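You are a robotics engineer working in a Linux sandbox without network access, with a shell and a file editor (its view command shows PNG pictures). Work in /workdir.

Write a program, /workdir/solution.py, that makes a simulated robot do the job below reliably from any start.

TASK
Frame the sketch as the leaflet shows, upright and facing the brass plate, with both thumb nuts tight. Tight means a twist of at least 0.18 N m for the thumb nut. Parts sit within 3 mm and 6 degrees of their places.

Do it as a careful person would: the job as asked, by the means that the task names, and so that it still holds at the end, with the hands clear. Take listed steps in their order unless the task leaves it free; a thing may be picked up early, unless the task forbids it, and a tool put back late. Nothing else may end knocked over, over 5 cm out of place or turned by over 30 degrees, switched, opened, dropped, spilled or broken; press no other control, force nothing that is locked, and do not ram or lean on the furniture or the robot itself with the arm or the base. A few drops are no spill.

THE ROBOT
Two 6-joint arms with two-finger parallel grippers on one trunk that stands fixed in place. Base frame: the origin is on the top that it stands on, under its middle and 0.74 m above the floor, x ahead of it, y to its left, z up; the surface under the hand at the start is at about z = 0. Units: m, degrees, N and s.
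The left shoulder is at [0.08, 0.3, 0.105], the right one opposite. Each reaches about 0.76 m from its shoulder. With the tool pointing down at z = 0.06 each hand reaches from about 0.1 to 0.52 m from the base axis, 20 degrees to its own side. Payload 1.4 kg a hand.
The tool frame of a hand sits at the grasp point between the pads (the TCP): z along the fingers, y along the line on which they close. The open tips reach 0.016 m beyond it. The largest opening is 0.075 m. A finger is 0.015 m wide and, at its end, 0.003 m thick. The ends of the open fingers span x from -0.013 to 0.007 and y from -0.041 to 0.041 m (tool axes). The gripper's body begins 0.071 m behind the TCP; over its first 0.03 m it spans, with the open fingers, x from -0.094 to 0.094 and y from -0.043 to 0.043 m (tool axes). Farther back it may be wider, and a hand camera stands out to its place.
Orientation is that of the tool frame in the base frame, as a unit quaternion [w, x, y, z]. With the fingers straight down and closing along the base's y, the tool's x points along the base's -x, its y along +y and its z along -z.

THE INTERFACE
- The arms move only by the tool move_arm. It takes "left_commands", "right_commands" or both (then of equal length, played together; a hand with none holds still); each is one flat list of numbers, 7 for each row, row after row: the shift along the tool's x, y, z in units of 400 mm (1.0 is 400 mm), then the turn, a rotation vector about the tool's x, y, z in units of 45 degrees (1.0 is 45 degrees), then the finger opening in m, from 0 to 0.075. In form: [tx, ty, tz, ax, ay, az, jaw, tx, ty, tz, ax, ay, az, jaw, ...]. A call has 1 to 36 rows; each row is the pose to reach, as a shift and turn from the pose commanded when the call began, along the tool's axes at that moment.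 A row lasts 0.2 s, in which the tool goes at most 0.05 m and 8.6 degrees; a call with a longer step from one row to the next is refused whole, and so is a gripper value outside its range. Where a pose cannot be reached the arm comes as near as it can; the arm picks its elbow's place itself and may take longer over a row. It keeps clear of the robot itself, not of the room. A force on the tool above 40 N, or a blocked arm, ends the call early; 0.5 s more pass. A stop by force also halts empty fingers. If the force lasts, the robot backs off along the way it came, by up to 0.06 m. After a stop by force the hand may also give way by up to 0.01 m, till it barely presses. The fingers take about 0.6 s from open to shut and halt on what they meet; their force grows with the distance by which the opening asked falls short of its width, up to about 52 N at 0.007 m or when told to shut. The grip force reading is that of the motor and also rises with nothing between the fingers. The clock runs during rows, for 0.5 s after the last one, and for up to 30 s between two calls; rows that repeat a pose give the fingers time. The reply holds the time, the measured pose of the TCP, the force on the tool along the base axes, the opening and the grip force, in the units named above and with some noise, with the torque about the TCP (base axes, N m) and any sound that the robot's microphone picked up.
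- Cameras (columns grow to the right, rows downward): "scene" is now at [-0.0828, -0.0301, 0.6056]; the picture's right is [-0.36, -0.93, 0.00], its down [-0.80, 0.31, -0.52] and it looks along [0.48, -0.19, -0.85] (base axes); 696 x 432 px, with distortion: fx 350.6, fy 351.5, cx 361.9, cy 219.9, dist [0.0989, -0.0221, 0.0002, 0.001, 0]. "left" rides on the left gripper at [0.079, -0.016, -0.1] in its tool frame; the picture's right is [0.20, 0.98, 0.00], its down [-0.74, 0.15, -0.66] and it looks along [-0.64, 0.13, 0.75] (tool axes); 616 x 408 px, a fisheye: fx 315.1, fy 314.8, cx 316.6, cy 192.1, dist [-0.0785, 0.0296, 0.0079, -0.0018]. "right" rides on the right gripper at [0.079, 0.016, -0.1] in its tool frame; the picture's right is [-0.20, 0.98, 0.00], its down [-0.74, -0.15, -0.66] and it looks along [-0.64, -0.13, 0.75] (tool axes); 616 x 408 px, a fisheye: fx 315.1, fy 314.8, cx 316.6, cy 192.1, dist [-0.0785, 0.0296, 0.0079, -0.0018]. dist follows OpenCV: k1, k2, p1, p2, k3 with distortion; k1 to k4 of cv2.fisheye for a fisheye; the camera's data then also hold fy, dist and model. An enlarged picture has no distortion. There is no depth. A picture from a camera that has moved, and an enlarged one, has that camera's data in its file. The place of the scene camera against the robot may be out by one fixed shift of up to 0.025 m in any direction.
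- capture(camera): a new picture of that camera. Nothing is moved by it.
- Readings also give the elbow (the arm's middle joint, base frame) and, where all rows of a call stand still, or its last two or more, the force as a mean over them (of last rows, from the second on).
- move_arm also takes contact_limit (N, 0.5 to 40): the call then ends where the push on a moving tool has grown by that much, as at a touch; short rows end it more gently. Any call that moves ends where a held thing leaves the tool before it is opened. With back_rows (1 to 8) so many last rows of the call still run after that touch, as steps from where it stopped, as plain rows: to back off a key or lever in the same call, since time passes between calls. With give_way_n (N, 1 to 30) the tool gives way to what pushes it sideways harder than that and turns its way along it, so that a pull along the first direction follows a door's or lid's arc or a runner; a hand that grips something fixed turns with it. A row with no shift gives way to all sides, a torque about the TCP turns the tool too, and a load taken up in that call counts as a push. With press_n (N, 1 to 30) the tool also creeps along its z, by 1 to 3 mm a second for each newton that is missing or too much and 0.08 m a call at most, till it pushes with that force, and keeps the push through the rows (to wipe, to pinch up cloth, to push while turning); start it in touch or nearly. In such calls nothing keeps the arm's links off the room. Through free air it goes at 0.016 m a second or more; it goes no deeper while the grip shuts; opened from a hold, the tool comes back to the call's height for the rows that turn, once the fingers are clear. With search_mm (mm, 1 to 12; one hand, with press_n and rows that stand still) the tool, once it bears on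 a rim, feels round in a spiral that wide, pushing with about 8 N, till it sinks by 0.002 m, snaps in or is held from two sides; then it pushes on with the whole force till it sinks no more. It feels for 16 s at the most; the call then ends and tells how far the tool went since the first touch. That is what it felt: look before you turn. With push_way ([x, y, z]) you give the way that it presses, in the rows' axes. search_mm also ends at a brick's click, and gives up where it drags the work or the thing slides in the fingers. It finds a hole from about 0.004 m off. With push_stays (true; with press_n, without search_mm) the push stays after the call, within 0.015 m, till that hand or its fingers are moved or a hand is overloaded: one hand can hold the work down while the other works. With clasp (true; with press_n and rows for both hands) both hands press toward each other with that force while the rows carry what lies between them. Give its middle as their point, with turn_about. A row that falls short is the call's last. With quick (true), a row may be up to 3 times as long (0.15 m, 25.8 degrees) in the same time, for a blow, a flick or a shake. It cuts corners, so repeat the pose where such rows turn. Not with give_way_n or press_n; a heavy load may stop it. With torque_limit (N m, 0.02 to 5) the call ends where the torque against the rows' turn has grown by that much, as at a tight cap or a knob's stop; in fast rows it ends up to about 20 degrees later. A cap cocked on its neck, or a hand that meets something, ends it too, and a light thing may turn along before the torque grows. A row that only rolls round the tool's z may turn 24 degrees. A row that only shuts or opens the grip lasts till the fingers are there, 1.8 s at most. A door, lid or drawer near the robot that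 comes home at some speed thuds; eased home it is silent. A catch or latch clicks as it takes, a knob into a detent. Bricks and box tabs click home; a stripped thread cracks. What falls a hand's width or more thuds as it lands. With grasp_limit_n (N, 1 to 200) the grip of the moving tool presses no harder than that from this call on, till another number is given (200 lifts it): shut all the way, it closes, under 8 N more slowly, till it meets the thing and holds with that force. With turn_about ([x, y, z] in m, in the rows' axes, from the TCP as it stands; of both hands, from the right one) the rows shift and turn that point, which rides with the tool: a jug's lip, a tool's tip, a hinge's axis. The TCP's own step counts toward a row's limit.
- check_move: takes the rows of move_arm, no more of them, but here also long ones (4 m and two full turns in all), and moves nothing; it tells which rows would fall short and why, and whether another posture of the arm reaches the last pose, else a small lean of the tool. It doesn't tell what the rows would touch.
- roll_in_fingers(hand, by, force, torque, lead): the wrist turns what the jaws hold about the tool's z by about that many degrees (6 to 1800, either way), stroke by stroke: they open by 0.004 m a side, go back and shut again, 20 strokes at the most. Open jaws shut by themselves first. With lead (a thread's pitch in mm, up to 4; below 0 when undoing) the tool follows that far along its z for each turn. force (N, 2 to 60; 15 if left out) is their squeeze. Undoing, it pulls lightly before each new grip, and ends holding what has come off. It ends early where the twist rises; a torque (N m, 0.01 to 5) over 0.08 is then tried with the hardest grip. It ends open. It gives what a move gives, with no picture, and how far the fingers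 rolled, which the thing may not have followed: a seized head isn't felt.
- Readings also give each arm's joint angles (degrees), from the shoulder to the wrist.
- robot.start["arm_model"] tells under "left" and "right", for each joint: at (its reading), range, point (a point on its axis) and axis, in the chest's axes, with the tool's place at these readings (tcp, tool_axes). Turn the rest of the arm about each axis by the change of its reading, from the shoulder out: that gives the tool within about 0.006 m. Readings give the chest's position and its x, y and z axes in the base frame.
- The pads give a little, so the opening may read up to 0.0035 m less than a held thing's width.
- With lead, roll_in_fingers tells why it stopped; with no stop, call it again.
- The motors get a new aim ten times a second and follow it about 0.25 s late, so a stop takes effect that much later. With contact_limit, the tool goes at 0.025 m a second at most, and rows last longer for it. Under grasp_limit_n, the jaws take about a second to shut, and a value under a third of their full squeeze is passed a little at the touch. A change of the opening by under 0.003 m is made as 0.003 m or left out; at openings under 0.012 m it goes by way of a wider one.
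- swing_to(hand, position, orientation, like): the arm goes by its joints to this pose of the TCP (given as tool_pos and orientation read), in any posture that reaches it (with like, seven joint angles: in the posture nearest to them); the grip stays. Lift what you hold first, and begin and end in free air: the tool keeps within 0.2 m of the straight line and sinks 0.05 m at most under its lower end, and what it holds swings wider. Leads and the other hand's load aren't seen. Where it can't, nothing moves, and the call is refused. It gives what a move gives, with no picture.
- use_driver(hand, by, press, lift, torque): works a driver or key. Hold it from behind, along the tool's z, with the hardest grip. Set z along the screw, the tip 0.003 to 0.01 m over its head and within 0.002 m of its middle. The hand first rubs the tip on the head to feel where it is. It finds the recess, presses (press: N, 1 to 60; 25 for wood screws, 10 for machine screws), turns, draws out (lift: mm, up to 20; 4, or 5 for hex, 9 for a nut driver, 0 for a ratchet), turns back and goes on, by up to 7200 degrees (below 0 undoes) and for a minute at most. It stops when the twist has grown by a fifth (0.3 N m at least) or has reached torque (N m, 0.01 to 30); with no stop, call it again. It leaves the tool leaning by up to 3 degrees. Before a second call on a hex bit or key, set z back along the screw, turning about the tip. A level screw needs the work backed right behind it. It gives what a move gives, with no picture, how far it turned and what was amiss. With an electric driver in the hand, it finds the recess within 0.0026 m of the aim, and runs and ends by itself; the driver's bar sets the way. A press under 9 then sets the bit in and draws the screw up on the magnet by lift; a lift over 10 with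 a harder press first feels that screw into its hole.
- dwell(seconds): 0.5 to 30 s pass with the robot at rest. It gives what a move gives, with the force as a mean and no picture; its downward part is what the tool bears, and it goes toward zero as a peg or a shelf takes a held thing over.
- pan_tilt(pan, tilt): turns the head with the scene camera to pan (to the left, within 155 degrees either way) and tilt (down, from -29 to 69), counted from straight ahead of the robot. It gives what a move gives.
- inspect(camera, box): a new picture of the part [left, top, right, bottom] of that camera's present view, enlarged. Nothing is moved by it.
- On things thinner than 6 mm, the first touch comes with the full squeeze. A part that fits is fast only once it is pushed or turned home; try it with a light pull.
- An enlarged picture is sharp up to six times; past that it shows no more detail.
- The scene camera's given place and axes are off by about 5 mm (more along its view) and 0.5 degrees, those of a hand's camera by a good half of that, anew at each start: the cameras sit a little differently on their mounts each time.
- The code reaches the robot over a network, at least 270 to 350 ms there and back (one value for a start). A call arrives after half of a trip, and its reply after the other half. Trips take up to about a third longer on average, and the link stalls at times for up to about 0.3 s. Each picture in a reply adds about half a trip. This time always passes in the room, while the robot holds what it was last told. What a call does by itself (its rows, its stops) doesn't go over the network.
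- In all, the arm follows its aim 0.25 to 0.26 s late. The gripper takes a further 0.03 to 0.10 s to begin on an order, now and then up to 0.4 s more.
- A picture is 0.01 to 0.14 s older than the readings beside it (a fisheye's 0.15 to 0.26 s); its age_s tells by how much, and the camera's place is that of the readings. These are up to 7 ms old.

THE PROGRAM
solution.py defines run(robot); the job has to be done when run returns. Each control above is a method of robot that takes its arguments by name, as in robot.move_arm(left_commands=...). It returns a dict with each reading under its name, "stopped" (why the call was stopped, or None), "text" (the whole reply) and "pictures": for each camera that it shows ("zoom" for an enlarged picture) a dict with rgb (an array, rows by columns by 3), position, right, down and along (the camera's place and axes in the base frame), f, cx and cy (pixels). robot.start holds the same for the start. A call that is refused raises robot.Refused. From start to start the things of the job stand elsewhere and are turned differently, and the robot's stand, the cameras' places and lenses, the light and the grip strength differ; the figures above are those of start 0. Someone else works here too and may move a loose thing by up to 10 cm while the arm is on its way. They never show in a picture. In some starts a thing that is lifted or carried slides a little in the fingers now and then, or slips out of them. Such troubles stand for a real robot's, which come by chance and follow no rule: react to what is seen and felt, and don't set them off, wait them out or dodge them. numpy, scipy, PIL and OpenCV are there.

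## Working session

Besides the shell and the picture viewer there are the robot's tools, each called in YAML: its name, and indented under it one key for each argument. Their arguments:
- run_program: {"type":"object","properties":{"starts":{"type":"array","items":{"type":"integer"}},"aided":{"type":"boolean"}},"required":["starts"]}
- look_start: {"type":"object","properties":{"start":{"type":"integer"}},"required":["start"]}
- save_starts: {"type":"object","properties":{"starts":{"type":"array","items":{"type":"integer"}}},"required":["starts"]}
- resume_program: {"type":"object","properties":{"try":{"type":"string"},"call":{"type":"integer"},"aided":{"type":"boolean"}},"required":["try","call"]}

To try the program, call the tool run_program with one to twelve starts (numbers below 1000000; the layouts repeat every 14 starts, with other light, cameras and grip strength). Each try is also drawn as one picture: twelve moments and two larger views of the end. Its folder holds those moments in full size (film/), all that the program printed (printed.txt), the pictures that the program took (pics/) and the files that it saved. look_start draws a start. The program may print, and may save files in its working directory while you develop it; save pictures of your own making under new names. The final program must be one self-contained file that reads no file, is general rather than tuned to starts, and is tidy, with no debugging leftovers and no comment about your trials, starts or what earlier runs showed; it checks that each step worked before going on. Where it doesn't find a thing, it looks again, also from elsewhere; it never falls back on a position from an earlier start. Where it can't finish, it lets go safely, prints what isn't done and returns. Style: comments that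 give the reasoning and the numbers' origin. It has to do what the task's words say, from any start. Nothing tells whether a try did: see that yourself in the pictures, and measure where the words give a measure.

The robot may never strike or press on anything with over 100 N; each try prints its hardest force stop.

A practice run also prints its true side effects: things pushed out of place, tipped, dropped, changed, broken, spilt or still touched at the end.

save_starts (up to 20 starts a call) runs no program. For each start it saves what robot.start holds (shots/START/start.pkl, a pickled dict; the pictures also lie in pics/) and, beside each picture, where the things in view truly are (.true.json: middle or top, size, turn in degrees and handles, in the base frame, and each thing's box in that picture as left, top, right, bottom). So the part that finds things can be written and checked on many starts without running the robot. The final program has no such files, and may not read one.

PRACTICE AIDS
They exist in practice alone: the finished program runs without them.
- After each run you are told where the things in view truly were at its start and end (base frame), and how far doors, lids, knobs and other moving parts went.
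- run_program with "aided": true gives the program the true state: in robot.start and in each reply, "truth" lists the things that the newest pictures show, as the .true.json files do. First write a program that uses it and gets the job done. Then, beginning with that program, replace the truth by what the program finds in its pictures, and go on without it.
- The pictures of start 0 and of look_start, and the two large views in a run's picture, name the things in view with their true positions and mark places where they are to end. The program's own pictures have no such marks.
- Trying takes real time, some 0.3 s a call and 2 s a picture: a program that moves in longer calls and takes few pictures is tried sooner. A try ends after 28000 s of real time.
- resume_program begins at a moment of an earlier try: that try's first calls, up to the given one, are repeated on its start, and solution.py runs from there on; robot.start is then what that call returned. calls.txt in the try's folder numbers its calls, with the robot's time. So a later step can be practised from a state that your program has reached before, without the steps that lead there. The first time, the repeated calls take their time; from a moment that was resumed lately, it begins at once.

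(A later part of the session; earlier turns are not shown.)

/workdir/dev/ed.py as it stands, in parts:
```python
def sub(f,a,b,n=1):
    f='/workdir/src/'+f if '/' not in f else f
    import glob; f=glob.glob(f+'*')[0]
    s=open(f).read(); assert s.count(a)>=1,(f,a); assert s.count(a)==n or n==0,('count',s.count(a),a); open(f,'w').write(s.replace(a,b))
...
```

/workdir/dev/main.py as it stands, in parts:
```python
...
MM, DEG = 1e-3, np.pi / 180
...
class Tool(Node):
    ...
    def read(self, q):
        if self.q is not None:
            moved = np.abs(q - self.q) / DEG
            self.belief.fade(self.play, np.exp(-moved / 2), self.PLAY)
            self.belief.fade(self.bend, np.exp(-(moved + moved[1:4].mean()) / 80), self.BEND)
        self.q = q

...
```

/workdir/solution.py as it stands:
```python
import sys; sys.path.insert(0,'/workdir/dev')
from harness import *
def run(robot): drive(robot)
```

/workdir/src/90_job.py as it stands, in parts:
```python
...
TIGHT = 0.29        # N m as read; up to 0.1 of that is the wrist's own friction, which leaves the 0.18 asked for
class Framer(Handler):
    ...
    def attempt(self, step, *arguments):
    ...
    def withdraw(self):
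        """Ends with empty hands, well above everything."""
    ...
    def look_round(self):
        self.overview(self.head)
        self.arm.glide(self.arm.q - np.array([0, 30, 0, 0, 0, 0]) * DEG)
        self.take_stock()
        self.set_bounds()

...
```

```bash
cd /workdir && cat src/90_job.py dev/harness.py
```

```text
# ---------------------------------------------------------------- the leaflet's steps

LEAD, NUT_OPENING = 1 * MM, 38 * MM
FREE_TURNS = 5.75   # a nut runs down 6 mm of thread before it bears on the rail
TIGHT = 0.29        # N m as read; up to 0.1 of that is the wrist's own friction, which leaves the 0.18 asked for


class Framer(Handler):
    def lower(self, seat, height, **options):
        self.arm.straight(self.tool_for(self.base.pose @ shift(z=height) @ seat), **options)
        log("lowered to", height / MM, fmt(inv(shift(z=height) @ seat) @ self.arm.load.seen_from(self.base)))

    def bring(self, part, seats, rise):
        """Takes the part to above one of the seats, and returns which."""
        arm, goals = self.arm, self.base.pose @ np.array(seats)
        if arm.load is part:
            best = range_left(arm.tool.readings_for(self.tool_for(shift(z=rise) @ goals))).argmax()
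        else:
            best = norm((goals - self.fetch(part, goals, rise)).reshape(-1, 16)).argmin()
        self.target = seats[best]
        self.go(self.readings_for(self.tool_for(shift(z=rise + 8 * MM) @ goals[best])))
        return seats[best]

    def enter(self, level, feet, tolerance, depth, *targets, tilt=0.0):
        """Gets the held part's feet, its holes or corners, onto the rods or into the grooves.
        level() is its pose as they just arrive there. Tilted, it enters with one foot after the other."""
        arm, part = self.arm, self.arm.load
        feet = np.array(sorted(feet, key=lambda foot: norm(apply(level(), foot) - arm.foot)))
        # Its first foot keeps 0.7 mm inward, which leaves the second one room when the tilt is gone.
        way = np.sign(feet[0, 0]) * (tilt > 0)
        tilted = pose(p=feet[0] - way * 0.7 * MM * EX) @ spin(1, way * tilt) @ pose(p=-feet[0])

        def offsets():
            return apply(inv(level()) @ part.pose, feet) - feet

        def touching(foot):
            row = np.r_[EZ, np.cross(foot, EZ)][None] / (0.5 * MM)
            rim = inv(level()) @ self.base.pose
            return lambda M: (apply(rim @ M, [foot])[:, 2] / (0.5 * MM), row)

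        self.make_sure(self.base, self.head)
        self.watch(*targets)
        for aside in np.array([(0, 0, 0), (0, 0, 0), EY, -EY, EX, -EX]) * tolerance * 2 * MM:
            self.aim(lambda: level() @ shift(*aside) @ tilted, feet[0], np.array(tolerance) * MM, *targets)
            log("before", offsets().ravel() / MM)
            arm.dip(apply(part.pose, feet), offsets()[:, 2] + depth)
            log("dipped", offsets().ravel() / MM, fmt(inv(level()) @ part.pose))
            self.watch(*targets)
            log("  seen", offsets().ravel() / MM, fmt(inv(level()) @ part.pose))
            if (offsets()[:, 2] < -depth / 2).all() and (norm(offsets()[:, :2]) < 3 * MM).all():
                return
            # A foot that rests on the rim tells its height, and so its distance from the head's camera.
            heights = abs(offsets()[:, 2])
            if heights.min() < depth / 2:
                arm.tool.unsettle()
                self.belief.update(part, self.base, touching(feet[heights.argmin()]))
                log("  touch", offsets().ravel() / MM)
            arm.straight(self.tool_for(shift(z=HOVER + 2 * MM) @ level() @ tilted))
        raise Trouble(f"the {part.name} doesn't go in")

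    def over_rods(self, seat):
        return lambda: self.base.pose @ shift(z=ROD_TOP - seat[2, 3]) @ seat

    def over_grooves(self, seat):
        """The sides have some play, so a sheet goes by their grooves rather than by the base."""
        def level():
            ends = [apply(side.seen_from(self.base), (-5 * MM, seat[1, 3] * side.local[0, 0], 102 * MM)) for side in self.sides]
            left, right = sorted(ends, key=lambda end: end[0])
            return self.base.pose @ shift(*(left + right)[:2] / 2, SIDE_TOP) @ spin(2, heading(right - left))
        return level

    def sits(self, part, seat):
        """Looks with both cameras whether the part is in its seat."""
        part.put(self.base, seat, spread((0.7, 0.7, 1.5), (0.4, 0.4, 1.5)))
        seen = [self.look(camera, part, self.base) for camera in (self.arm.camera, self.head)]
        log("seated", seen, fmt(inv(seat) @ part.seen_from(self.base)))
        off = unstep(inv(seat) @ part.seen_from(self.base))
        off[2] = max(off[2], 0)   # it can't be too deep
        return True in seen and (abs(off) < spread(2.5, 4)).all()

    def press_home(self, seat):
        """Lowers the held part until it rests. It may catch on a rim, and then gets another try."""
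        part = self.arm.load
        for _ in range(4):
            self.lower(seat, -2 * MM, mm_a_row=3)
            self.watch(self.base)
            log("pressed", fmt(inv(seat) @ part.seen_from(self.base)))
            if (inv(seat) @ part.seen_from(self.base))[2, 3] < 2.2 * MM:
                return
            self.lower(seat, 9 * MM)
        raise Trouble(f"the {part.name} doesn't go home")

    def leave(self, seat, width=None):
        """Lets the held part go. If it doesn't sit then, it is taken out again."""
        part = self.arm.load
        left_at = part.seen_from(self.base)
        self.let_go(self.base, width)
        if self.sits(part, seat) or self.view_from_above(part, self.base.pose @ seat) and self.sits(part, seat):
            return
        part.put(self.base, left_at, spread(3, 4))
        self.take(part, Carry(0, np.eye(4), self.grip, seat), width)
        raise Trouble(f"the {part.name} didn't sit right")

    def next_of(self, parts):
        """The easiest to take of those that aren't in the frame."""
        left = [part for part in parts if part.found and part.parent is not self.base]
        if not left or not self.base.found:
            raise Trouble(f"the {(self.base if left else parts[0]).name} isn't to be seen")
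        return min(left, key=lambda part: self.picks(part).min()) if len(left) > 1 else left[0]

    def place_base(self):
        """Puts the base where the arm reaches every seat well, which it seldom does where the base is found."""
        base = self.next_of([self.base])
        site, blockers = plan_site(self)
        if site is None:
            raise Trouble("there is no good place to build the frame")
        for part in blockers:
            self.put_aside(part, [(Part(Belief(), "", base.shape), site)])
        if not np.allclose(site, base.pose, atol=2 * MM):
            self.set_down(self.fetch(base, [site], base.lift))

    def fit_side(self, end):
        seat = self.bring(self.next_of(self.sides), [SIDE_SEATS[end]], SIDE_RISE)
        self.enter(self.over_rods(seat), [HOLE_X * EX], (0.8, 0.8, 2), 8 * MM, self.base)
        for height in (0.07, 0.015):
            self.lower(seat, height)
            self.check_hold()
        self.press_home(seat)
        self.leave(seat)

    def fit_sheet(self, sheet, seat):
        self.bring(self.next_of([sheet]), [seat], SHEET_RISE)
        self.enter(self.over_grooves(seat), np.outer((-70 * MM, 70 * MM), EX), (0.8, 0.4, 2), 9 * MM,
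                   *self.sides, self.base, tilt=3.5 * DEG)
        self.lower(seat, 0.06)
        self.check_hold()
        # Only the fingers' thin ends fit between two sheets, and there is no room to open them far.
        self.lower(seat, 5 * MM)
        self.leave(seat, 7 * MM)

    def fit_rail(self):
        seat = self.bring(self.next_of([self.rail]), [RAIL_SEAT @ twin for twin in self.rail.shape.twins], RAIL_RISE)
        self.enter(self.over_rods(seat), np.outer((-ROD_X, ROD_X), EX), (0.8, 0.7, 2), 8 * MM,
                   self.base, *self.sides, tilt=2 * DEG)
        self.press_home(seat)
        self.leave(seat)

    def start_nut(self, end):
        """The nut slides 9 mm down the rod before its thread takes."""
        nut = self.next_of(self.nuts)
        seat = self.bring(nut, [NUT_SEATS[end] @ twin for twin in nut.shape.twins], NUT_RISE)
        self.enter(self.over_rods(seat), [np.zeros(3)], (0.6, 0.6, 2), 9 * MM, self.base, self.rail)
        self.let_go(self.base)
        nut.put(self.base, shift(z=6 * MM) @ NUT_SEATS[end], spread((0.4, 0.4, 1.5), (0.5, 0.5, 0)))
        nut.turns = 0.0
        self.make_sure(nut)
        log("nut on", fmt(nut.seen_from(self.base)))

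    def hands_on(self, nut, angles, above=0.0):
        """The tool's poses on a nut that is on its rod, turned by these angles from the base's x."""
        x, _, z = nut.seen_from(self.base)[:3, 3]
        return self.base.pose @ shift(np.sign(x) * ROD_X, 0, z + above) @ spin(2, angles) @ NUT_GRIPS[0].pose

    def longest_stroke(self, nut):
        """Its first and last angle, clockwise from above."""
        arm, base = self.arm, self.base
        angles = heading(nut.pose[:3, 3] - arm.foot) - heading(base.pose[:3, 0]) + np.arange(85, -86, -5) * DEG
        q = arm.tool.readings_for(self.hands_on(nut, angles))
        fine = (range_left(q) > 2 * DEG) & (Room.now(self, without=[nut, self.rail, base]).clearance(q, NUT_OPENING) > 4 * MM)
        stroke = max((list(run) for ok, run in itertools.groupby(range(len(q)), fine.__getitem__) if ok), key=len, default=[])
        if len(stroke) < 8:
            raise Trouble("there is no room to turn the thumb nut")
        log("stroke", 5 * len(stroke) - 5)
        return angles[stroke[0]], angles[stroke[-1]]

    def turn_about(self, nut, start, stop, push=0.0, **options):
        """Turns the hand about the rod, and pushes down on it with so many newtons. Returns the twist."""
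        arm = self.arm
        path = arm.tool.readings_for(self.hands_on(nut, np.linspace(start, stop, int(abs(stop - start) / (7 * DEG)) + 2)[1:]))
        arm.follow(path - push * arm.point_slopes(nut.pose[:3, 3])[2] / STIFFNESS, **options)
        log("  turned", round((start - stop) / DEG), round(nut.turns, 2), arm.reply["right_torque"], arm.reply["right_contact_force"], arm.width)
        return arm.reply["right_torque"][2]

    def tighten_nut(self, end):
        """Turns the nut stroke by stroke about its rod, and feels for the twist."""
        arm, base = self.arm, self.base
        nut = next(nut for nut in self.nuts if nut.parent is base and nut.local[0, 3] * end > 0)
        first, last = self.longest_stroke(nut)
        arm.jaw, angle, twists = NUT_OPENING, (first + last) / 2, [0.0]
        self.go(self.readings_for(self.hands_on(nut, angle, 0.025)))
        self.make_sure(nut)
        arm.straight(self.hands_on(nut, angle))

        def tight():
            return sum(twists[-2:]) > 2 * TIGHT

        def slipping():
            """Once the nut bears on the rail, the twist grows by 0.1 N m with each step."""
            return sum(twist > 0.15 for twist in twists) > 5 or len(twists) > 150

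        while not tight() and not slipping():
            self.turn_about(nut, angle, first)
            base.slide(0.3, 0.2)
            nut.loosen(spread((0, 0, 0.3), 0))
            seen = self.look(arm.camera, nut, self.rail)
            log("nut", seen, fmt(nut.seen_from(base)), fmt(inv(self.hands_on(nut, first)) @ arm.tool.pose))
            arm.set_jaw(0)
            if abs(arm.width - 0.0245) > 3 * MM:
                raise Trouble("the fingers missed the thumb nut")
            angle = first if self.setbacks else np.clip(first - 2 * np.pi * (FREE_TURNS - nut.turns), last, first)
            if angle < first:
                self.turn_about(nut, first, angle, 1, torque_limit=0.2)
            # The rest goes in short steps. The push keeps the base from turning along on the table.
            while angle > last + 4 * DEG and not tight() and not slipping():
                start, angle = angle, max(angle - 10 * DEG, last)
                twists.append(self.turn_about(nut, start, angle, 10 + 2 * self.setbacks))
            self.turn_about(nut, angle, angle)
            nut.turns += (first - angle) / (2 * np.pi)
            nut.local = shift(z=-LEAD * (first - angle) / (2 * np.pi)) @ nut.local
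            arm.set_jaw(NUT_OPENING)
        arm.rise(0.03)
        base.slide(1.5, 1.5)
        self.make_sure(base, self.head)
        if not tight():
            raise Trouble("the thumb nut doesn't get tight")
        if not self.sits(nut, NUT_SEATS[end]) and nut.turns < FREE_TURNS - 2:
            raise Unfinished("a thumb nut is tight before it is down")

    # -- setbacks

    def back_off(self):
        """Lifts the hand clear. True if a part that has slipped out of it has dropped into its seat."""
        arm, part, seat = self.arm, self.arm.load, self.target
        if part is not None and arm.width > 1 * MM:
            frame = self.base.corners() if self.base.found and part is not self.base else part.corners() + 1
            height = ROD_TOP + 0.012 if cdist(part.corners()[:, :2], frame[:, :2]).min() < 0.08 else part.lift
            arm.rise(max(height - part.corners()[:, 2].min(), 1 * MM))
            return False
        above_seat = part is not None and seat is not None and norm((inv(seat) @ part.seen_from(self.base))[:2, 3]) < 0.01
        arm.load = None
        arm.set_jaw(max(arm.jaw, arm.width + 5 * MM))
        arm.rise(0.06)
        if above_seat and self.sits(part, shift(z=6 * MM * (part in self.nuts)) @ seat):
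            return True
        for other in self.loose + self.sheets:
            if other is part or other.parent is arm.tool:
                other.parent = None
        self.find_sheets()
        return False

    def free_hand(self, sheets_too):
        part = self.arm.load
        if part is not None and (sheets_too or part not in self.sheets):
            self.take_stock()
            self.check_hold()
            self.return_sheet() if part in self.sheets else self.put_back()
        if self.arm.hand == "left":
            self.change_arms()

    def return_sheet(self):
        sheet = self.arm.load
        slot = self.slot_of(sheet) @ spin(0, 2 * DEG)
        self.go(self.readings_for(self.tool_for(self.rack.pose @ shift(z=0.03) @ slot)))
        self.enter(lambda: self.rack.pose @ shift(z=19 * MM) @ slot, np.outer((-70 * MM, 70 * MM), EX), (0.8, 0.4, 2),
                   12 * MM, self.rack, tilt=2 * DEG)
        self.let_go(self.rack)
        self.expect_in_rack(sheet)

    def attempt(self, step, *arguments):
        for self.setbacks in range(8):
            try:
                if self.setbacks and self.back_off():
                    return
                self.target = None
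                self.free_hand(sheets_too=self.setbacks == 3)
                self.take_stock()
                return step(*arguments)
            except Trouble as trouble:
                print(f"{trouble}; trying again")
                log("TROUBLE", trouble)
        raise Unfinished("too many setbacks")

    def withdraw(self):
        """Ends with empty hands, well above everything."""
        for self.setbacks in range(3):
            try:
                if self.arm.load is not None or self.setbacks:
                    self.back_off()
                self.free_hand(sheets_too=True)
                return self.go(self.LOOKOUT)
            except Trouble as trouble:
                print(trouble)

    def look_round(self):
        self.overview(self.head)
        self.arm.glide(self.arm.q - np.array([0, 30, 0, 0, 0, 0]) * DEG)
        self.take_stock()
        self.set_bounds()

    def steps(self):
        """In the leaflet's order. The base's end -1 is the far one, which is easier done first."""
        return [("base", self.place_base), ("first side", self.fit_side, -1), ("second side", self.fit_side, 1),
                *[(sheet.name, self.fit_sheet, sheet, seat) for sheet, seat in zip(self.sheets, SHEET_SEATS)],
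                ("top rail", self.fit_rail),
                ("first thumb nut", self.start_nut, -1), ("tightening it", self.tighten_nut, -1),
                ("second thumb nut", self.start_nut, 1), ("tightening it", self.tighten_nut, 1)]
"""dev wrapper: logs to log.txt, saves overlays, checkpoints"""
import sys,pickle,time,os,traceback
sys.path.insert(0,'/workdir/dev')
import main; from main import *; from dbg import overlay
np.set_printoptions(suppress=True,linewidth=200,precision=2)
class St: calls=0; t0=time.time(); pics=0; truth={}; f=None; n=0; sim=0
def log(*a):
    if St.f is None: St.f=open('log.txt','a')
    print('[%d %.0fs]'%(St.calls,time.time()-St.t0),*a,file=St.f,flush=True)
main.log=log; main.print=lambda *a:None
class Rob:
    def __init__(s,r): s.r=r; s.start=r.start; s.Refused=r.Refused
    def __getattr__(s,n):
        if n.startswith('__') or n=='r': raise AttributeError(n)
        def f(**k):
            o=getattr(s.r,n)(**k); St.calls+=1
            if o.get('truth'): St.truth=o['truth']
            if n not in('capture','inspect','check_move'):
                t=o['text']
                if o.get('stopped') or n not in('move_arm',) or 'sound' in t or 'out of reach' in t or 'hear' in t: log(n,'|',o.get('stopped'),'|',' ; '.join(l for l in t.split('\n') if not l.startswith(('left_','right_','chest','head','time')))[:400])
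            return o
        return f
    def __reduce__(s): return (int,())
def fmt(M):
    d=unstep(M); return '%s %s'%(np.round(d[:3]/MM,1),np.round(d[3:]/DEG,1))
main.fmt=fmt
def save(m,tag):
    os.makedirs('ov',exist_ok=True); St.n+=1
    cv2.imwrite('ov/%04d_%02d_%s.jpg'%(St.calls,St.n%100,tag.replace(' ','')),overlay(m)[:,:,::-1],[1,88])
_bm=main.best_match; _me=Scene.measure; _cf=Scene.confirm
def bm(p,sh,M,S,h):
    m=_bm(p,sh,M,S,h); St.m=m; St.M=M; St.h=h
    if m is not None: St.all.append(m)
    with open('cases.pkl','ab') as f: pickle.dump(dict(call=St.calls,lens={k:v for k,v in p.data.items() if k!='rgb'},colour=p.camera.table_colour,name=St.name,M=M,S=S,cells=[c.cell_contents for c in h.__closure__]),f)
    return m
St.all=[]; main.best_match=bm
def me(s,pic,part):
    St.all=[]; St.name=part.name; r=_me(s,pic,part); m=St.m
    if len(St.all)>1: log('   WIDER',pic.camera.name,part.name,['q%.2f n%d'%(a.quality,len(a.points)) for a in St.all])
    if m is None: log('   see',pic.camera.name,part.name,'-')
    else: log('   see',pic.camera.name,part.name,r,'n%d q%.2f s%.0f c%.2f'%(len(m.points),m.quality,m.surprise,m.colour_share(St.h)),fmt(inv(St.M)@m.M)); save(m,pic.camera.name+'_'+part.name)
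    return r
def cf(s,part,spot,rest,cam):
    St.all=[]; St.name=part.name; r=_cf(s,part,spot,rest,cam); A=sorted(St.all,key=lambda m:-m.explained*(1+m.marks_seen()))
    log('  confirm',cam.name,part.name,r,fmt(spot),'rests',len(rest),' '.join('e%.0f/q%.2f/s%.0f/c%.2f'%(m.explained,m.quality,m.surprise,m.colour_share(St.h)) for m in A[:4]))
    if A: save(A[0],'cf_'+cam.name+'_'+part.name)
    return r
Scene.measure=me; Scene.confirm=cf
def checkpoint(job,name):
    with open('ck_%d_%s.pkl'%(St.calls,name),'wb') as f: pickle.dump((St.calls,job),f)
    log('CHECKPOINT',name)
main.checkpoint=checkpoint
def restore(path,robot):
    St.calls,job=pickle.load(open(path,'rb')); r=Rob(robot)
    job.robot=job.arm.robot=job.idle_arm.robot=r
    return job
def report(job):
    for p in job.loose+job.sheets:
        if p.found: M=p.pose; log('   at',p.name,np.round(apply(M,[p.shape.size*EZ/2])[0]/MM,1),'yaw %.1f'%(heading(M[:3,0])/DEG),'up',np.round(M[2,:3],2))
        else: log('   MISSING',p.name)
    t=job.arm.tool; x=job.belief.x; log('   cal',x[t.offset]/DEG,x[t.sag]/DEG,x[t.foot]/spread(1,1),x[job.arm.camera.block]/spread(1,1),x[job.head.block]/spread(1,1))
def refresh(job):
    """give a restored job the present shapes and grips"""
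    class R: start=pickle.load(open('/workdir/shots/0/start.pkl','rb'))
    new=type(job)(R)
    for a,b in zip(job.loose+job.sheets,new.loose+new.sheets):
        for k,v in b.__dict__.items():
            if k in('shape','grips','lift','mass','rock') or k not in a.__dict__: setattr(a,k,v)
    for a,b in((job,new),(job.arm,new.arm)):
        for k,v in b.__dict__.items():
            if k not in a.__dict__: setattr(a,k,v)
    return job
_rs=restore
def restore(path,robot):
    j=_rs(path,robot); j.__class__=getattr(main,'Framer',Handler); return refresh(j)
def drive(robot,ck=None,upto=99,pre=None):
    if ck: j=restore('/workdir/runs/'+ck,robot)
    else:
        j=Framer(Rob(robot)); j.look_round(); j.done=0; report(j); checkpoint(j,'survey')
    if pre: pre(j)
    try:
        for i,(name,*st) in enumerate(j.steps()):
            if j.done<=i<upto:
                log('STEP',name); j.attempt(*st); j.done=i+1; checkpoint(j,'s%d'%j.done)
        log('DONE')
    except Unfinished as e: log('UNFINISHED',e)
    except Exception: log('CRASH',traceback.format_exc())
    if upto==99:
        try: j.withdraw()
        except Exception: log('CRASH',traceback.format_exc())
    return j
```

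```bash
cd /workdir && cat dev/build.py dev/ll dev/sm dev/v dev/ed.py; ls runs | tail -12; grep -n -E "STEP|before|dipped|  seen|touch|TROUBLE|nut on" runs/041_start2/log.txt | sed -n '/first thumb/,$p' | cut -c1-170 | head -60
```

```text
import glob,sys
code='\n\n'.join(open(f).read().rstrip('\n')+'\n' for f in sorted(glob.glob('/workdir/src/*.py')))
open('/workdir/dev/main.py','w').write(code)
if 'final' in sys.argv: open('/workdir/solution.py','w').write(code)
#!/bin/bash
# newest log from the first line matching $1, without good 'see' lines
d=$(ls -d /workdir/runs/${2:-}* | tail -1); awk -v p="${1:-.}" '$0~p{f=1} f' $d/log.txt | grep -v "see .* True\|see .* -$" | cut -c1-190
#!/bin/bash
# summary of a run: sm RUN
for d in /workdir/runs/$1_start*; do echo "== $(basename $d): $(grep -E 'STEP' $d/log.txt | sed -E 's/\[([0-9]+) ([0-9]+)s\] STEP (.*)/\1/' | tr '\n' ' ') $(tail -1 $d/log.txt | cut -c1-14)"; grep -E "TROUBLE|UNFIN|CRASH|DONE|move_arm \|" $d/log.txt | cut -c1-${2:-170} | uniq -f2 -c | head -${3:-14}; done
#!/usr/bin/env python
# montage of overlay files matching patterns in a run: v RUN cols size pat...
import sys,glob,cv2; sys.path.insert(0,'/workdir/dev')
from viz import sheet
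r=sorted(glob.glob('/workdir/runs/'+sys.argv[1]+'*'))[-1]; cols=int(sys.argv[2]); w=int(sys.argv[3]); ims=[]
for p in sys.argv[4:]:
    for f in sorted(glob.glob(r+'/ov/'+p+'*') or glob.glob(r+'/'+p+'*.png')or glob.glob(r+'/'+p+'*.jpg')):
        im=cv2.imread(f)[:,:,::-1].copy(); cv2.putText(im,f.split('/')[-1][:-4],(4,18),0,.6,(255,255,0),2); ims.append(im)
sheet(ims[-cols*4:],'/tmp/a.png',cols,w,int(w*.8)); print(len(ims))
def sub(f,a,b,n=1):
    f='/workdir/src/'+f if '/' not in f else f
    import glob; f=glob.glob(f+'*')[0]
    s=open(f).read(); assert s.count(a)>=1,(f,a); assert s.count(a)==n or n==0,('count',s.count(a),a); open(f,'w').write(s.replace(a,b))
def cut(f,a,b,new):
    """replace from start of a up to (not incl.) b; b=None -> end"""
    import glob; f=glob.glob('/workdir/src/'+f+'*')[0]
    s=open(f).read(); i=s.index(a); k=len(s) if b is None else s.index(b,i+1); open(f,'w').write(s[:i]+new+s[k:])
036_start5
037_start5
038_start5
039_start0
039_start10
039_start2
039_start5
040_start10
041_start10
041_start2
041_start3
041_start4
454:[479 397s] STEP first thumb nut
493:[558 434s] before [-0.31 -0.16  4.46]
494:[559 436s] dipped [ 0.57  0.17 -6.71] [ 0.6  0.2 -6.7] [-0.8  1.4  0.2]
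501:[561 438s]   seen [ 0.61  0.24 -6.51] [ 0.6  0.2 -6.5] [-0.9  0.1  0.2]
503:[564 440s] nut on [-79.   -0.1 138.3] [-0.   0.2 -0. ]
505:[564 440s] STEP tightening it
609:[689 614s] STEP second thumb nut
631:[707 635s] before [-1.68 -0.49  3.3 ]
632:[708 637s] dipped [-1.52  0.62 -5.31] [-1.5  0.6 -5.3] [-0.9  2.   0.2]
636:[709 638s]   seen [-2.23  0.37 -4.5 ] [-2.2  0.4 -4.5] [-0.8  0.4  0.3]
637:[709 638s]   touch [-0.54  1.57 -0.22]
648:[715 652s] before [-1.13 -0.36  5.14]
649:[716 654s] dipped [-1.74  0.43 -4.19] [-1.7  0.4 -4.2] [-1.   2.6  0.1]
653:[717 655s]   seen [-2.09  0.4  -4.08] [-2.1  0.4 -4.1] [-0.8  0.4  0.2]
654:[717 655s]   touch [-0.62  1.45 -0.21]
665:[723 668s] before [-0.96  1.22  3.91]
666:[724 670s] dipped [-0.32  1.65  3.26] [-0.3  1.7  3.3] [-0.6  1.   0.2]
670:[725 671s]   seen [-0.57  1.41  2.93] [-0.6  1.4  2.9] [-0.5  1.   0.2]
671:[725 671s]   touch [-1.63  0.68  0.16]
684:[733 688s] before [-0.72 -1.29  4.28]
685:[734 690s] dipped [ 0.02 -0.82  1.64] [ 0.  -0.8  1.6] [-0.7  1.1  0.1]
689:[735 691s]   seen [-0.23 -0.9   2.09] [-0.2 -0.9  2.1] [-0.6  1.2  0.1]
690:[735 691s]   touch [-0.99 -1.41  0.11]
704:[743 711s] before [-0.58 -0.96  4.4 ]
705:[744 713s] dipped [-1.59  0.44 -5.61] [-1.6  0.4 -5.6] [-1.   2.7  0.3]
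714:[746 716s]   seen [-0.4   1.35 -4.39] [-0.4  1.4 -4.4] [-0.8  0.5 -1.7]
715:[746 716s]   touch [ 0.44  2.68 -0.14]
730:[756 747s] before [-2.24 -1.15  3.42]
731:[757 748s] dipped [-1.67 -0.65  3.43] [-1.7 -0.6  3.4] [-1.3  1.4  0.4]
739:[759 750s]   seen [-1.17  0.35  3.31] [-1.2  0.3  3.3] [-1.3  1.5 -0.2]
740:[759 750s]   touch [-2.48 -0.45  0.1 ]
741:[760 752s] TROUBLE the thumb nut doesn't go in
766:[786 782s] before [-1.11 -0.32  3.87]
767:[787 784s] dipped [-1.62  1.06 -5.25] [-1.6  1.1 -5.3] [-0.8  2.7 -0.1]
771:[788 785s]   seen [-1.99  0.81 -4.48] [-2.   0.8 -4.5] [-0.7  0.6  0. ]
772:[788 785s]   touch [-0.25  1.93 -0.23]
784:[795 802s] before [-0.57 -0.54  3.84]
785:[796 804s] dipped [0.16 0.1  2.52] [0.2 0.1 2.5] [-1.1  1.5  0.1]
789:[797 805s]   seen [ 0.23 -0.25  2.14] [ 0.2 -0.2  2.1] [-1.2  1.4  0.1]
790:[797 805s]   touch [-0.61 -0.78  0.11]
801:[803 815s] before [-1.29  0.58  3.54]
802:[804 818s] dipped [-1.54  1.2  -5.26] [-1.5  1.2 -5.3] [-1.2  2.4  0.2]
806:[805 819s]   seen [-1.79  0.75 -4.26] [-1.8  0.8 -4.3] [-1.   0.2  0.3]
807:[805 819s]   touch [-0.2   1.79 -0.22]
818:[811 833s] before [-0.93 -1.47  3.12]
819:[812 835s] dipped [-0.07 -1.29  2.65] [-0.1 -1.3  2.6] [-0.9  1.5 -0.2]
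823:[813 837s]   seen [-0.45 -1.28  2.21] [-0.4 -1.3  2.2] [-1.   1.5 -0.1]
824:[813 837s]   touch [-1.3  -1.8   0.12]
837:[820 856s] before [-0.36 -0.05  4.61]
838:[821 858s] dipped [-0.87  0.24 -5.09] [-0.9  0.2 -5.1] [-1.2  2.8  0.1]
842:[822 859s]   seen [-1.35  0.63 -3.75] [-1.4  0.6 -3.8] [-0.9 -0.1  0.4]
843:[822 859s]   touch [-0.03  1.5  -0.2 ]
854:[828 873s] before [-1.8  -1.04  4.26]
855:[829 875s] dipped [-1.31 -0.39 -4.37] [-1.3 -0.4 -4.4] [-0.8  2.3  0. ]
863:[831 878s]   seen [-0.35  0.56 -4.4 ] [-0.3  0.6 -4.4] [-1.2  0.5 -1.4]
864:[831 878s]   touch [ 0.54  1.86 -0.15]
865:[832 880s] TROUBLE the thumb nut doesn't go in
891:[857 909s] before [-1.57 -0.19  3.33]
892:[858 911s] dipped [-1.7   0.46 -4.74] [-1.7  0.5 -4.7] [-0.8  2.7 -0. ]
896:[859 912s]   seen [-1.35  0.3  -4.95] [-1.3  0.3 -5. ] [-0.8  0.5  0. ]
```

```bash
cd /workdir && for r in runs/030_start8 runs/030_start1 runs/039_start5 runs/039_start0 runs/041_start10 runs/041_start3 runs/041_start4; do echo == $r; grep -n -E "STEP|before|dipped|  seen|touch|TROUBLE|nut on" $r/log.txt | sed -n '/first thumb/,$p' | cut -c1-150 | head -24; done
```

```text
== runs/030_start8
393:[263 338s] STEP first thumb nut
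426:[284 364s] before [-0.27 -0.78  5.48]
427:[285 365s] dipped [ 0.02 -0.52 -6.78] [ 0.  -0.5 -6.8] [-0.5  1.4 -0.1]
434:[287 367s]   seen [-0.02 -0.09 -6.51] [-0.  -0.1 -6.5] [-0.4  0.3 -0. ]
436:[290 369s] nut on [-78.9   0.1 139. ] [0.2 0.1 0. ]
438:[290 369s] STEP tightening it
510:[399 503s] STEP second thumb nut
536:[419 531s] before [-0.99 -0.63  4.57]
537:[420 532s] dipped [-1.43  0.26 -5.99] [-1.4  0.3 -6. ] [-0.9  2.2 -0.1]
541:[421 533s]   seen [-1.45 -0.02 -5.63] [-1.4 -0.  -5.6] [-0.8  0.1 -0. ]
543:[424 535s] nut on [ 79.2  -0.  139.3] [0.  0.2 0. ]
545:[424 535s] STEP tightening it
== runs/030_start1
628:[434 600s] STEP first thumb nut
663:[458 634s] before [-0.02  0.88  4.52]
664:[459 636s] dipped [-0.33 -0.44 -6.53] [-0.3 -0.4 -6.5] [0.5 1.2 0.2]
671:[461 638s]   seen [-0.07 -0.44 -6.76] [-0.1 -0.4 -6.8] [ 0.4 -0.1  0.1]
673:[464 641s] nut on [-78.9  -0.  139.1] [ 0.   0.1 -0. ]
675:[464 641s] STEP tightening it
742:[566 783s] STEP second thumb nut
762:[583 804s] before [0.36 0.85 3.56]
763:[584 806s] dipped [ 1.08 -1.5  -6.75] [ 1.1 -1.5 -6.7] [2.  1.2 0.5]
767:[585 807s]   seen [ 0.9  -1.75 -7.39] [ 0.9 -1.7 -7.4] [ 2.  -0.8  0.4]
769:[588 810s] nut on [ 79.5   0.2 138.4] [-0.1  0.1  0. ]
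771:[588 810s] STEP tightening it
== runs/039_start5
468:[371 447s] STEP first thumb nut
540:[453 520s] before [-0.5  -0.26  4.82]
541:[454 523s] dipped [ 0.51 -0.25 -6.65] [ 0.5 -0.3 -6.7] [-1.   1.1  0.1]
549:[456 526s]   seen [ 0.08  0.36 -6.55] [ 0.1  0.4 -6.5] [-0.9  0.1  0.2]
551:[459 530s] nut on [-78.9   0.1 138.3] [-0.1  0.1  0. ]
553:[459 530s] STEP tightening it
624:[567 679s] STEP second thumb nut
633:[652 695s] TROUBLE the fingers didn't get down to the thumb nut
642:[739 716s] TROUBLE the fingers didn't get down to the thumb nut
651:[824 741s] TROUBLE the fingers didn't get down to the thumb nut
660:[909 774s] TROUBLE the fingers didn't get down to the thumb nut
698:[1012 831s] before [ 0.01 -1.84  4.85]
699:[1013 833s] dipped [-0.9  -0.11 -6.81] [-0.9 -0.1 -6.8] [-2.7 -0.8  1.3]
707:[1015 835s]   seen [-0.37 -0.5  -6.93] [-0.4 -0.5 -6.9] [-2.4 -0.4  1.6]
709:[1018 837s] nut on [ 79.1  -0.2 138.5] [ 0.1 -0.1  0. ]
711:[1018 837s] STEP tightening it
== runs/039_start0
442:[513 404s] STEP first thumb nut
472:[545 440s] before [-0.01  1.03  4.41]
473:[546 443s] dipped [ 0.34  0.42 -6.54] [ 0.3  0.4 -6.5] [0.3 1.2 0.1]
480:[548 445s]   seen [ 0.52  0.18 -6.11] [ 0.5  0.2 -6.1] [ 0.2 -0.2  0.1]
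482:[551 448s] nut on [-79.    0.  138.6] [-0.2  0.2 -0. ]
484:[551 448s] STEP tightening it
560:[672 597s] TROUBLE the arm fell short
562:[674 597s] TROUBLE the arm fell short
564:[676 598s] TROUBLE the arm fell short
566:[678 598s] TROUBLE the arm fell short
580:[694 610s] TROUBLE the arm fell short
582:[696 611s] TROUBLE the arm fell short
584:[698 612s] TROUBLE the arm fell short
586:[700 614s] TROUBLE the arm fell short
== runs/041_start10
425:[310 352s] STEP first thumb nut
462:[344 384s] before [0.11 0.41 3.94]
463:[345 386s] dipped [ 0.32 -0.39  1.69] [ 0.3 -0.4  1.7] [-0.1 -0.1 -0.2]
470:[347 388s]   seen [0.68 0.23 1.77] [0.7 0.2 1.8] [-0.1 -0.4 -0.1]
471:[347 388s]   touch [0.35 0.34 0.04]
490:[357 404s] before [-0.19  0.48  4.1 ]
491:[358 406s] dipped [-1.28  0.21 -5.52] [-1.3  0.2 -5.5] [0.3 1.  0. ]
498:[360 409s]   seen [ 0.07  0.27 -6.78] [ 0.1  0.3 -6.8] [ 0.1 -0.2  0.3]
500:[363 411s] nut on [-78.8   0.1 139.1] [0.1 0.  0. ]
502:[363 411s] STEP tightening it
627:[517 592s] STEP second thumb nut
653:[548 625s] before [-0.87  0.16  3.91]
654:[549 626s] dipped [-1.97 -1.15 -5.24] [-2.  -1.1 -5.2] [ 0.9  1.6 -0.3]
658:[550 627s]   seen [-1.95 -0.16 -5.25] [-1.9 -0.2 -5.3] [ 0.9  0.5 -0.2]
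660:[553 630s] nut on [ 79.2  -0.2 139.4] [ 0.   0.3 -0. ]
662:[553 630s] STEP tightening it
== runs/041_start3
502:[633 493s] STEP first thumb nut
527:[657 520s] before [0.23 1.   3.31]
528:[658 522s] dipped [0.96 0.71 0.27] [1.  0.7 0.3] [-0.2  0.1 -0. ]
532:[659 523s]   seen [1.2  0.75 0.48] [1.2 0.8 0.5] [-0.3 -0.1 -0. ]
533:[659 523s]   touch [1.09 0.81 0.01]
563:[678 579s] before [-0.8   1.12  2.48]
564:[679 581s] dipped [-0.42  0.63 -6.14] [-0.4  0.6 -6.1] [0.3 1.  0.2]
568:[680 582s]   seen [-0.58 -0.24 -6.08] [-0.6 -0.2 -6.1] [0.3 0.  0.1]
570:[683 584s] nut on [-78.8   0.2 139.1] [-0.1  0.  -0. ]
572:[683 584s] STEP tightening it
675:[807 762s] STEP second thumb nut
687:[818 771s] TROUBLE stopped in row 9 (right hand): the held thing left the tool; the commanded pose is now the measured one
738:[860 823s] before [-1.09  0.88  4.66]
739:[861 824s] dipped [-1.23 -0.96 -5.72] [-1.2 -1.  -5.7] [ 0.8  2.  -0.1]
746:[863 827s]   seen [-0.23 -0.31 -6.75] [-0.2 -0.3 -6.8] [0.9 0.2 0. ]
748:[866 830s] nut on [ 79.   -0.1 139.1] [-0.1 -0.  -0. ]
750:[866 830s] STEP tightening it
== runs/041_start4
382:[337 314s] STEP first thumb nut
395:[403 333s] TROUBLE stopped in row 11 (right hand): the held thing left the tool; the commanded pose is now the measured one
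448:[553 407s] before [-0.34 -0.23  2.47]
449:[554 408s] dipped [-0.33 -0.67 -6.86] [-0.3 -0.7 -6.9] [ 0.1  1.3 -0.2]
456:[556 411s]   seen [ 0.21 -0.36 -7.12] [ 0.2 -0.4 -7.1] [-0.  -0.1 -0.1]
458:[559 413s] nut on [-79.    0.  138.1] [ 0.2  0.1 -0. ]
460:[559 413s] STEP tightening it
578:[703 606s] STEP second thumb nut
606:[724 640s] before [-1.39  0.75  2.04]
607:[725 642s] dipped [-0.49  0.01 -1.43] [-0.5  0.  -1.4] [0.4 0.5 0.2]
611:[726 643s]   seen [-0.75  0.35 -0.9 ] [-0.7  0.4 -0.9] [0.5 0.3 0.2]
612:[726 643s]   touch [-0.49  0.2  -0.04]
618:[730 650s] before [-1.52  0.76  4.2 ]
619:[731 652s] dipped [-0.32  0.21 -0.49] [-0.3  0.2 -0.5] [0.3 2.1 0.1]
623:[732 653s]   seen [-0.65  0.3   0.21] [-0.6  0.3  0.2] [0.3 2.4 0.1]
624:[732 653s]   touch [-0.71  0.33  0.01]
632:[737 665s] before [-0.47  1.89  4.3 ]
633:[738 667s] dipped [ 0.3   0.77 -0.58] [ 0.3  0.8 -0.6] [0.4 1.2 0.1]
637:[739 668s]   seen [ 0.92  1.33 -0.17] [ 0.9  1.3 -0.2] [0.3 0.9 0.2]
638:[739 668s]   touch [ 0.97  1.31 -0.01]
644:[742 675s] before [-0.83 -1.13  3.28]
645:[743 677s] dipped [ 0.35 -1.82 -0.35] [ 0.4 -1.8 -0.3] [ 0.3 -0.1 -0.1]
650:[744 678s]   seen [ 0.26 -1.52 -0.03] [ 0.3 -1.5 -0. ] [ 0.2 -1.  -0. ]
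651:[744 678s]   touch [ 0.26 -1.53 -0.  ]
```

```bash
cd /workdir && for r in runs/030_start* runs/039_start* runs/041_start*; do awk -v r=$r '/STEP/{s=$4" "$5" "$6} /  seen/{ if (s !~ /nut/) {match($0,/\[[^]]*\] \[/); t=$0; sub(/.*seen /,"",t); sub(/\].*/,"",t); gsub(/\[/,"",t); n=split(t,a," "); z=a[3]; if(n>3) z=z"/"a[6]; printf "%s:%s  ", substr(s,1,8), z}} END{print ""}' $r/log.txt; done; grep -h "turned" runs/041_start{2,3,10}/log.txt | awk '$4<=10 && $4>0' | sed -E 's/.*turned ([0-9]+) ([0-9.]+) \[[^,]*, [^,]*, ([^]]*)\].*/\2:\3/' | tr '\n' ' '
```

```text
first si:-9.36  second s:-0.01  second s:0.11  second s:-0.12  second s:0.08  second s:0.14  second s:-1.31  second s:-1.45  second s:-1.36  second s:-1.58  second s:-1.97  second s:-1.7  second s:-2.71  second s:-2.83  second s:-2.7  second s:-6.27  sketch  :-12.23/-8.15  mount  :-13.5/-9.62  pane  :-11.04/-7.67  top rail:-7.91/-7.56  
first si:-8.09  second s:-7.48  sketch  :-8.98/-8.66  mount  :-9.96/-9.27  pane  :-8.99/-9.05  
first si:-10.05  second s:-8.02  sketch  :-10.68/-9.09  mount  :-11.14/-9.21  pane  :-4.91/0.81  pane  :-12.38/-11.37  top rail:-8.38/-10.52  
first si:-6.95  second s:-7.44  sketch  :-12.13/-10.25  mount  :-9.98/-8.43  pane  :-3.78/0.47  pane  :-10.15/-8.93  top rail:-7.17/-9.36  
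first si:-7.69  
first si:-7.53  second s:-8.3  sketch  :-9.61/-8.16  mount  :-9.97/-7.56  pane  :-10.84/-9.16  top rail:-7.2/-8.42  
first si:-9.69  second s:-6.6  sketch  :-10.51/-8.66  mount  :-11.27/-9.85  pane  :-10.92/-9.06  top rail:-8.93/-10.8  
first si:-7.78  second s:-0.16  second s:-6.25  sketch  :-13.74/-8.97  mount  :-12.1/-9.03  pane  :-13.01/-9.89  top rail:-8.96/-8.7  
first si:-9.67  second s:-7.52  sketch  :-10.87/-10.14  mount  :-11.01/-9.22  pane  :-9.92/-7.61  top rail:-7.31/-9.12  
first si:-9.58  second s:-6.62  sketch  :-10.28/-8.55  mount  :-12.69/-10.27  pane  :-9.11/-8.03  top rail:-6.47/-6.57  
first si:-8.  second s:-7.97  sketch  :-11.82/-9.96  mount  :-10.5/-9.08  pane  :-10.63/-8.69  top rail:-7.93/-9.88  
5.67:0.02 5.67:0.03 5.67:-0.01 5.67:0.03 5.67:0.02 5.67:0.0 5.67:0.04 5.67:0.08 5.67:0.06 5.67:0.07 5.67:0.13 5.67:0.3 5.67:0.45 5.33:-0.02 5.78:0.0 5.78:0.0 5.78:-0.01 5.78:0.0 5.78:0.02 5.78:0.02 5.78:0.0 5.78:0.0 5.78:0.03 5.78:0.13 5.78:0.32 5.78:0.32 5.67:0.01 5.67:0.05 5.67:0.03 5.67:-0.01 5.67:0.04 5.67:0.02 5.67:0.0 5.67:0.09 5.67:0.06 5.67:0.07 5.67:0.2 5.67:0.33 5.67:0.43 5.67:0.05 5.67:0.01 5.67:-0.03 5.67:-0.01 5.67:0.01 5.67:0.02 5.67:0.05 5.67:0.08 5.67:0.04 5.67:0.12 5.67:0.27 5.67:0.37 5.42:0.03 5.78:0.02 5.78:0.03 5.78:0.03 5.78:0.02 5.78:0.03 5.78:0.02 5.78:0.05 5.78:0.05 5.78:0.09 5.78:0.26 5.78:0.28 5.78:0.3 5.67:0.01 5.67:0.05 5.67:0.02 5.67:-0.01 5.67:0.04 5.67:0.02 5.67:0.02 5.67:0.02 5.67:0.04 5.67:0.1 5.67:0.18 5.67:0.36 5.67:0.42 
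```

```bash
cd /workdir && python - <<'E'
import sys; sys.path.insert(0,'dev')
from ed import *
sub('90','''        """The nut slides 9 mm down the rod before its thread takes."""''','''        """The nut slides 6 mm down the rod before its thread takes."""''')
sub('90','''(0.6, 0.6, 2), 9 * MM, self.base, self.rail)''','''(0.6, 0.6, 2), 6 * MM, self.base, self.rail)''')
sub('90','''            return sum(twists[-2:]) > 2 * TIGHT
''','''            """A reading is off by up to 0.04 N m, so one alone has to show that much more."""
            return sum(twists[-2:]) > 2 * TIGHT or twists[-1] > TIGHT + 0.04
''')
s=open('src/90_job.py').read()
s+='''

def run(robot):
    framer = Framer(robot)
    steps = framer.steps()
    try:
        framer.look_round()
        while steps:
            framer.attempt(*steps[0][1:])
            steps.pop(0)
    except (Trouble, Unfinished) as reason:
        print(f"Stopped: {reason}. Not done:", ", ".join(name for name, *_ in steps))
    framer.withdraw()
'''
open('src/90_job.py','w').write(s)
E
python dev/build.py && cat solution.py
```

```text
import sys; sys.path.insert(0,'/workdir/dev')
from harness import *
def run(robot): drive(robot)
```

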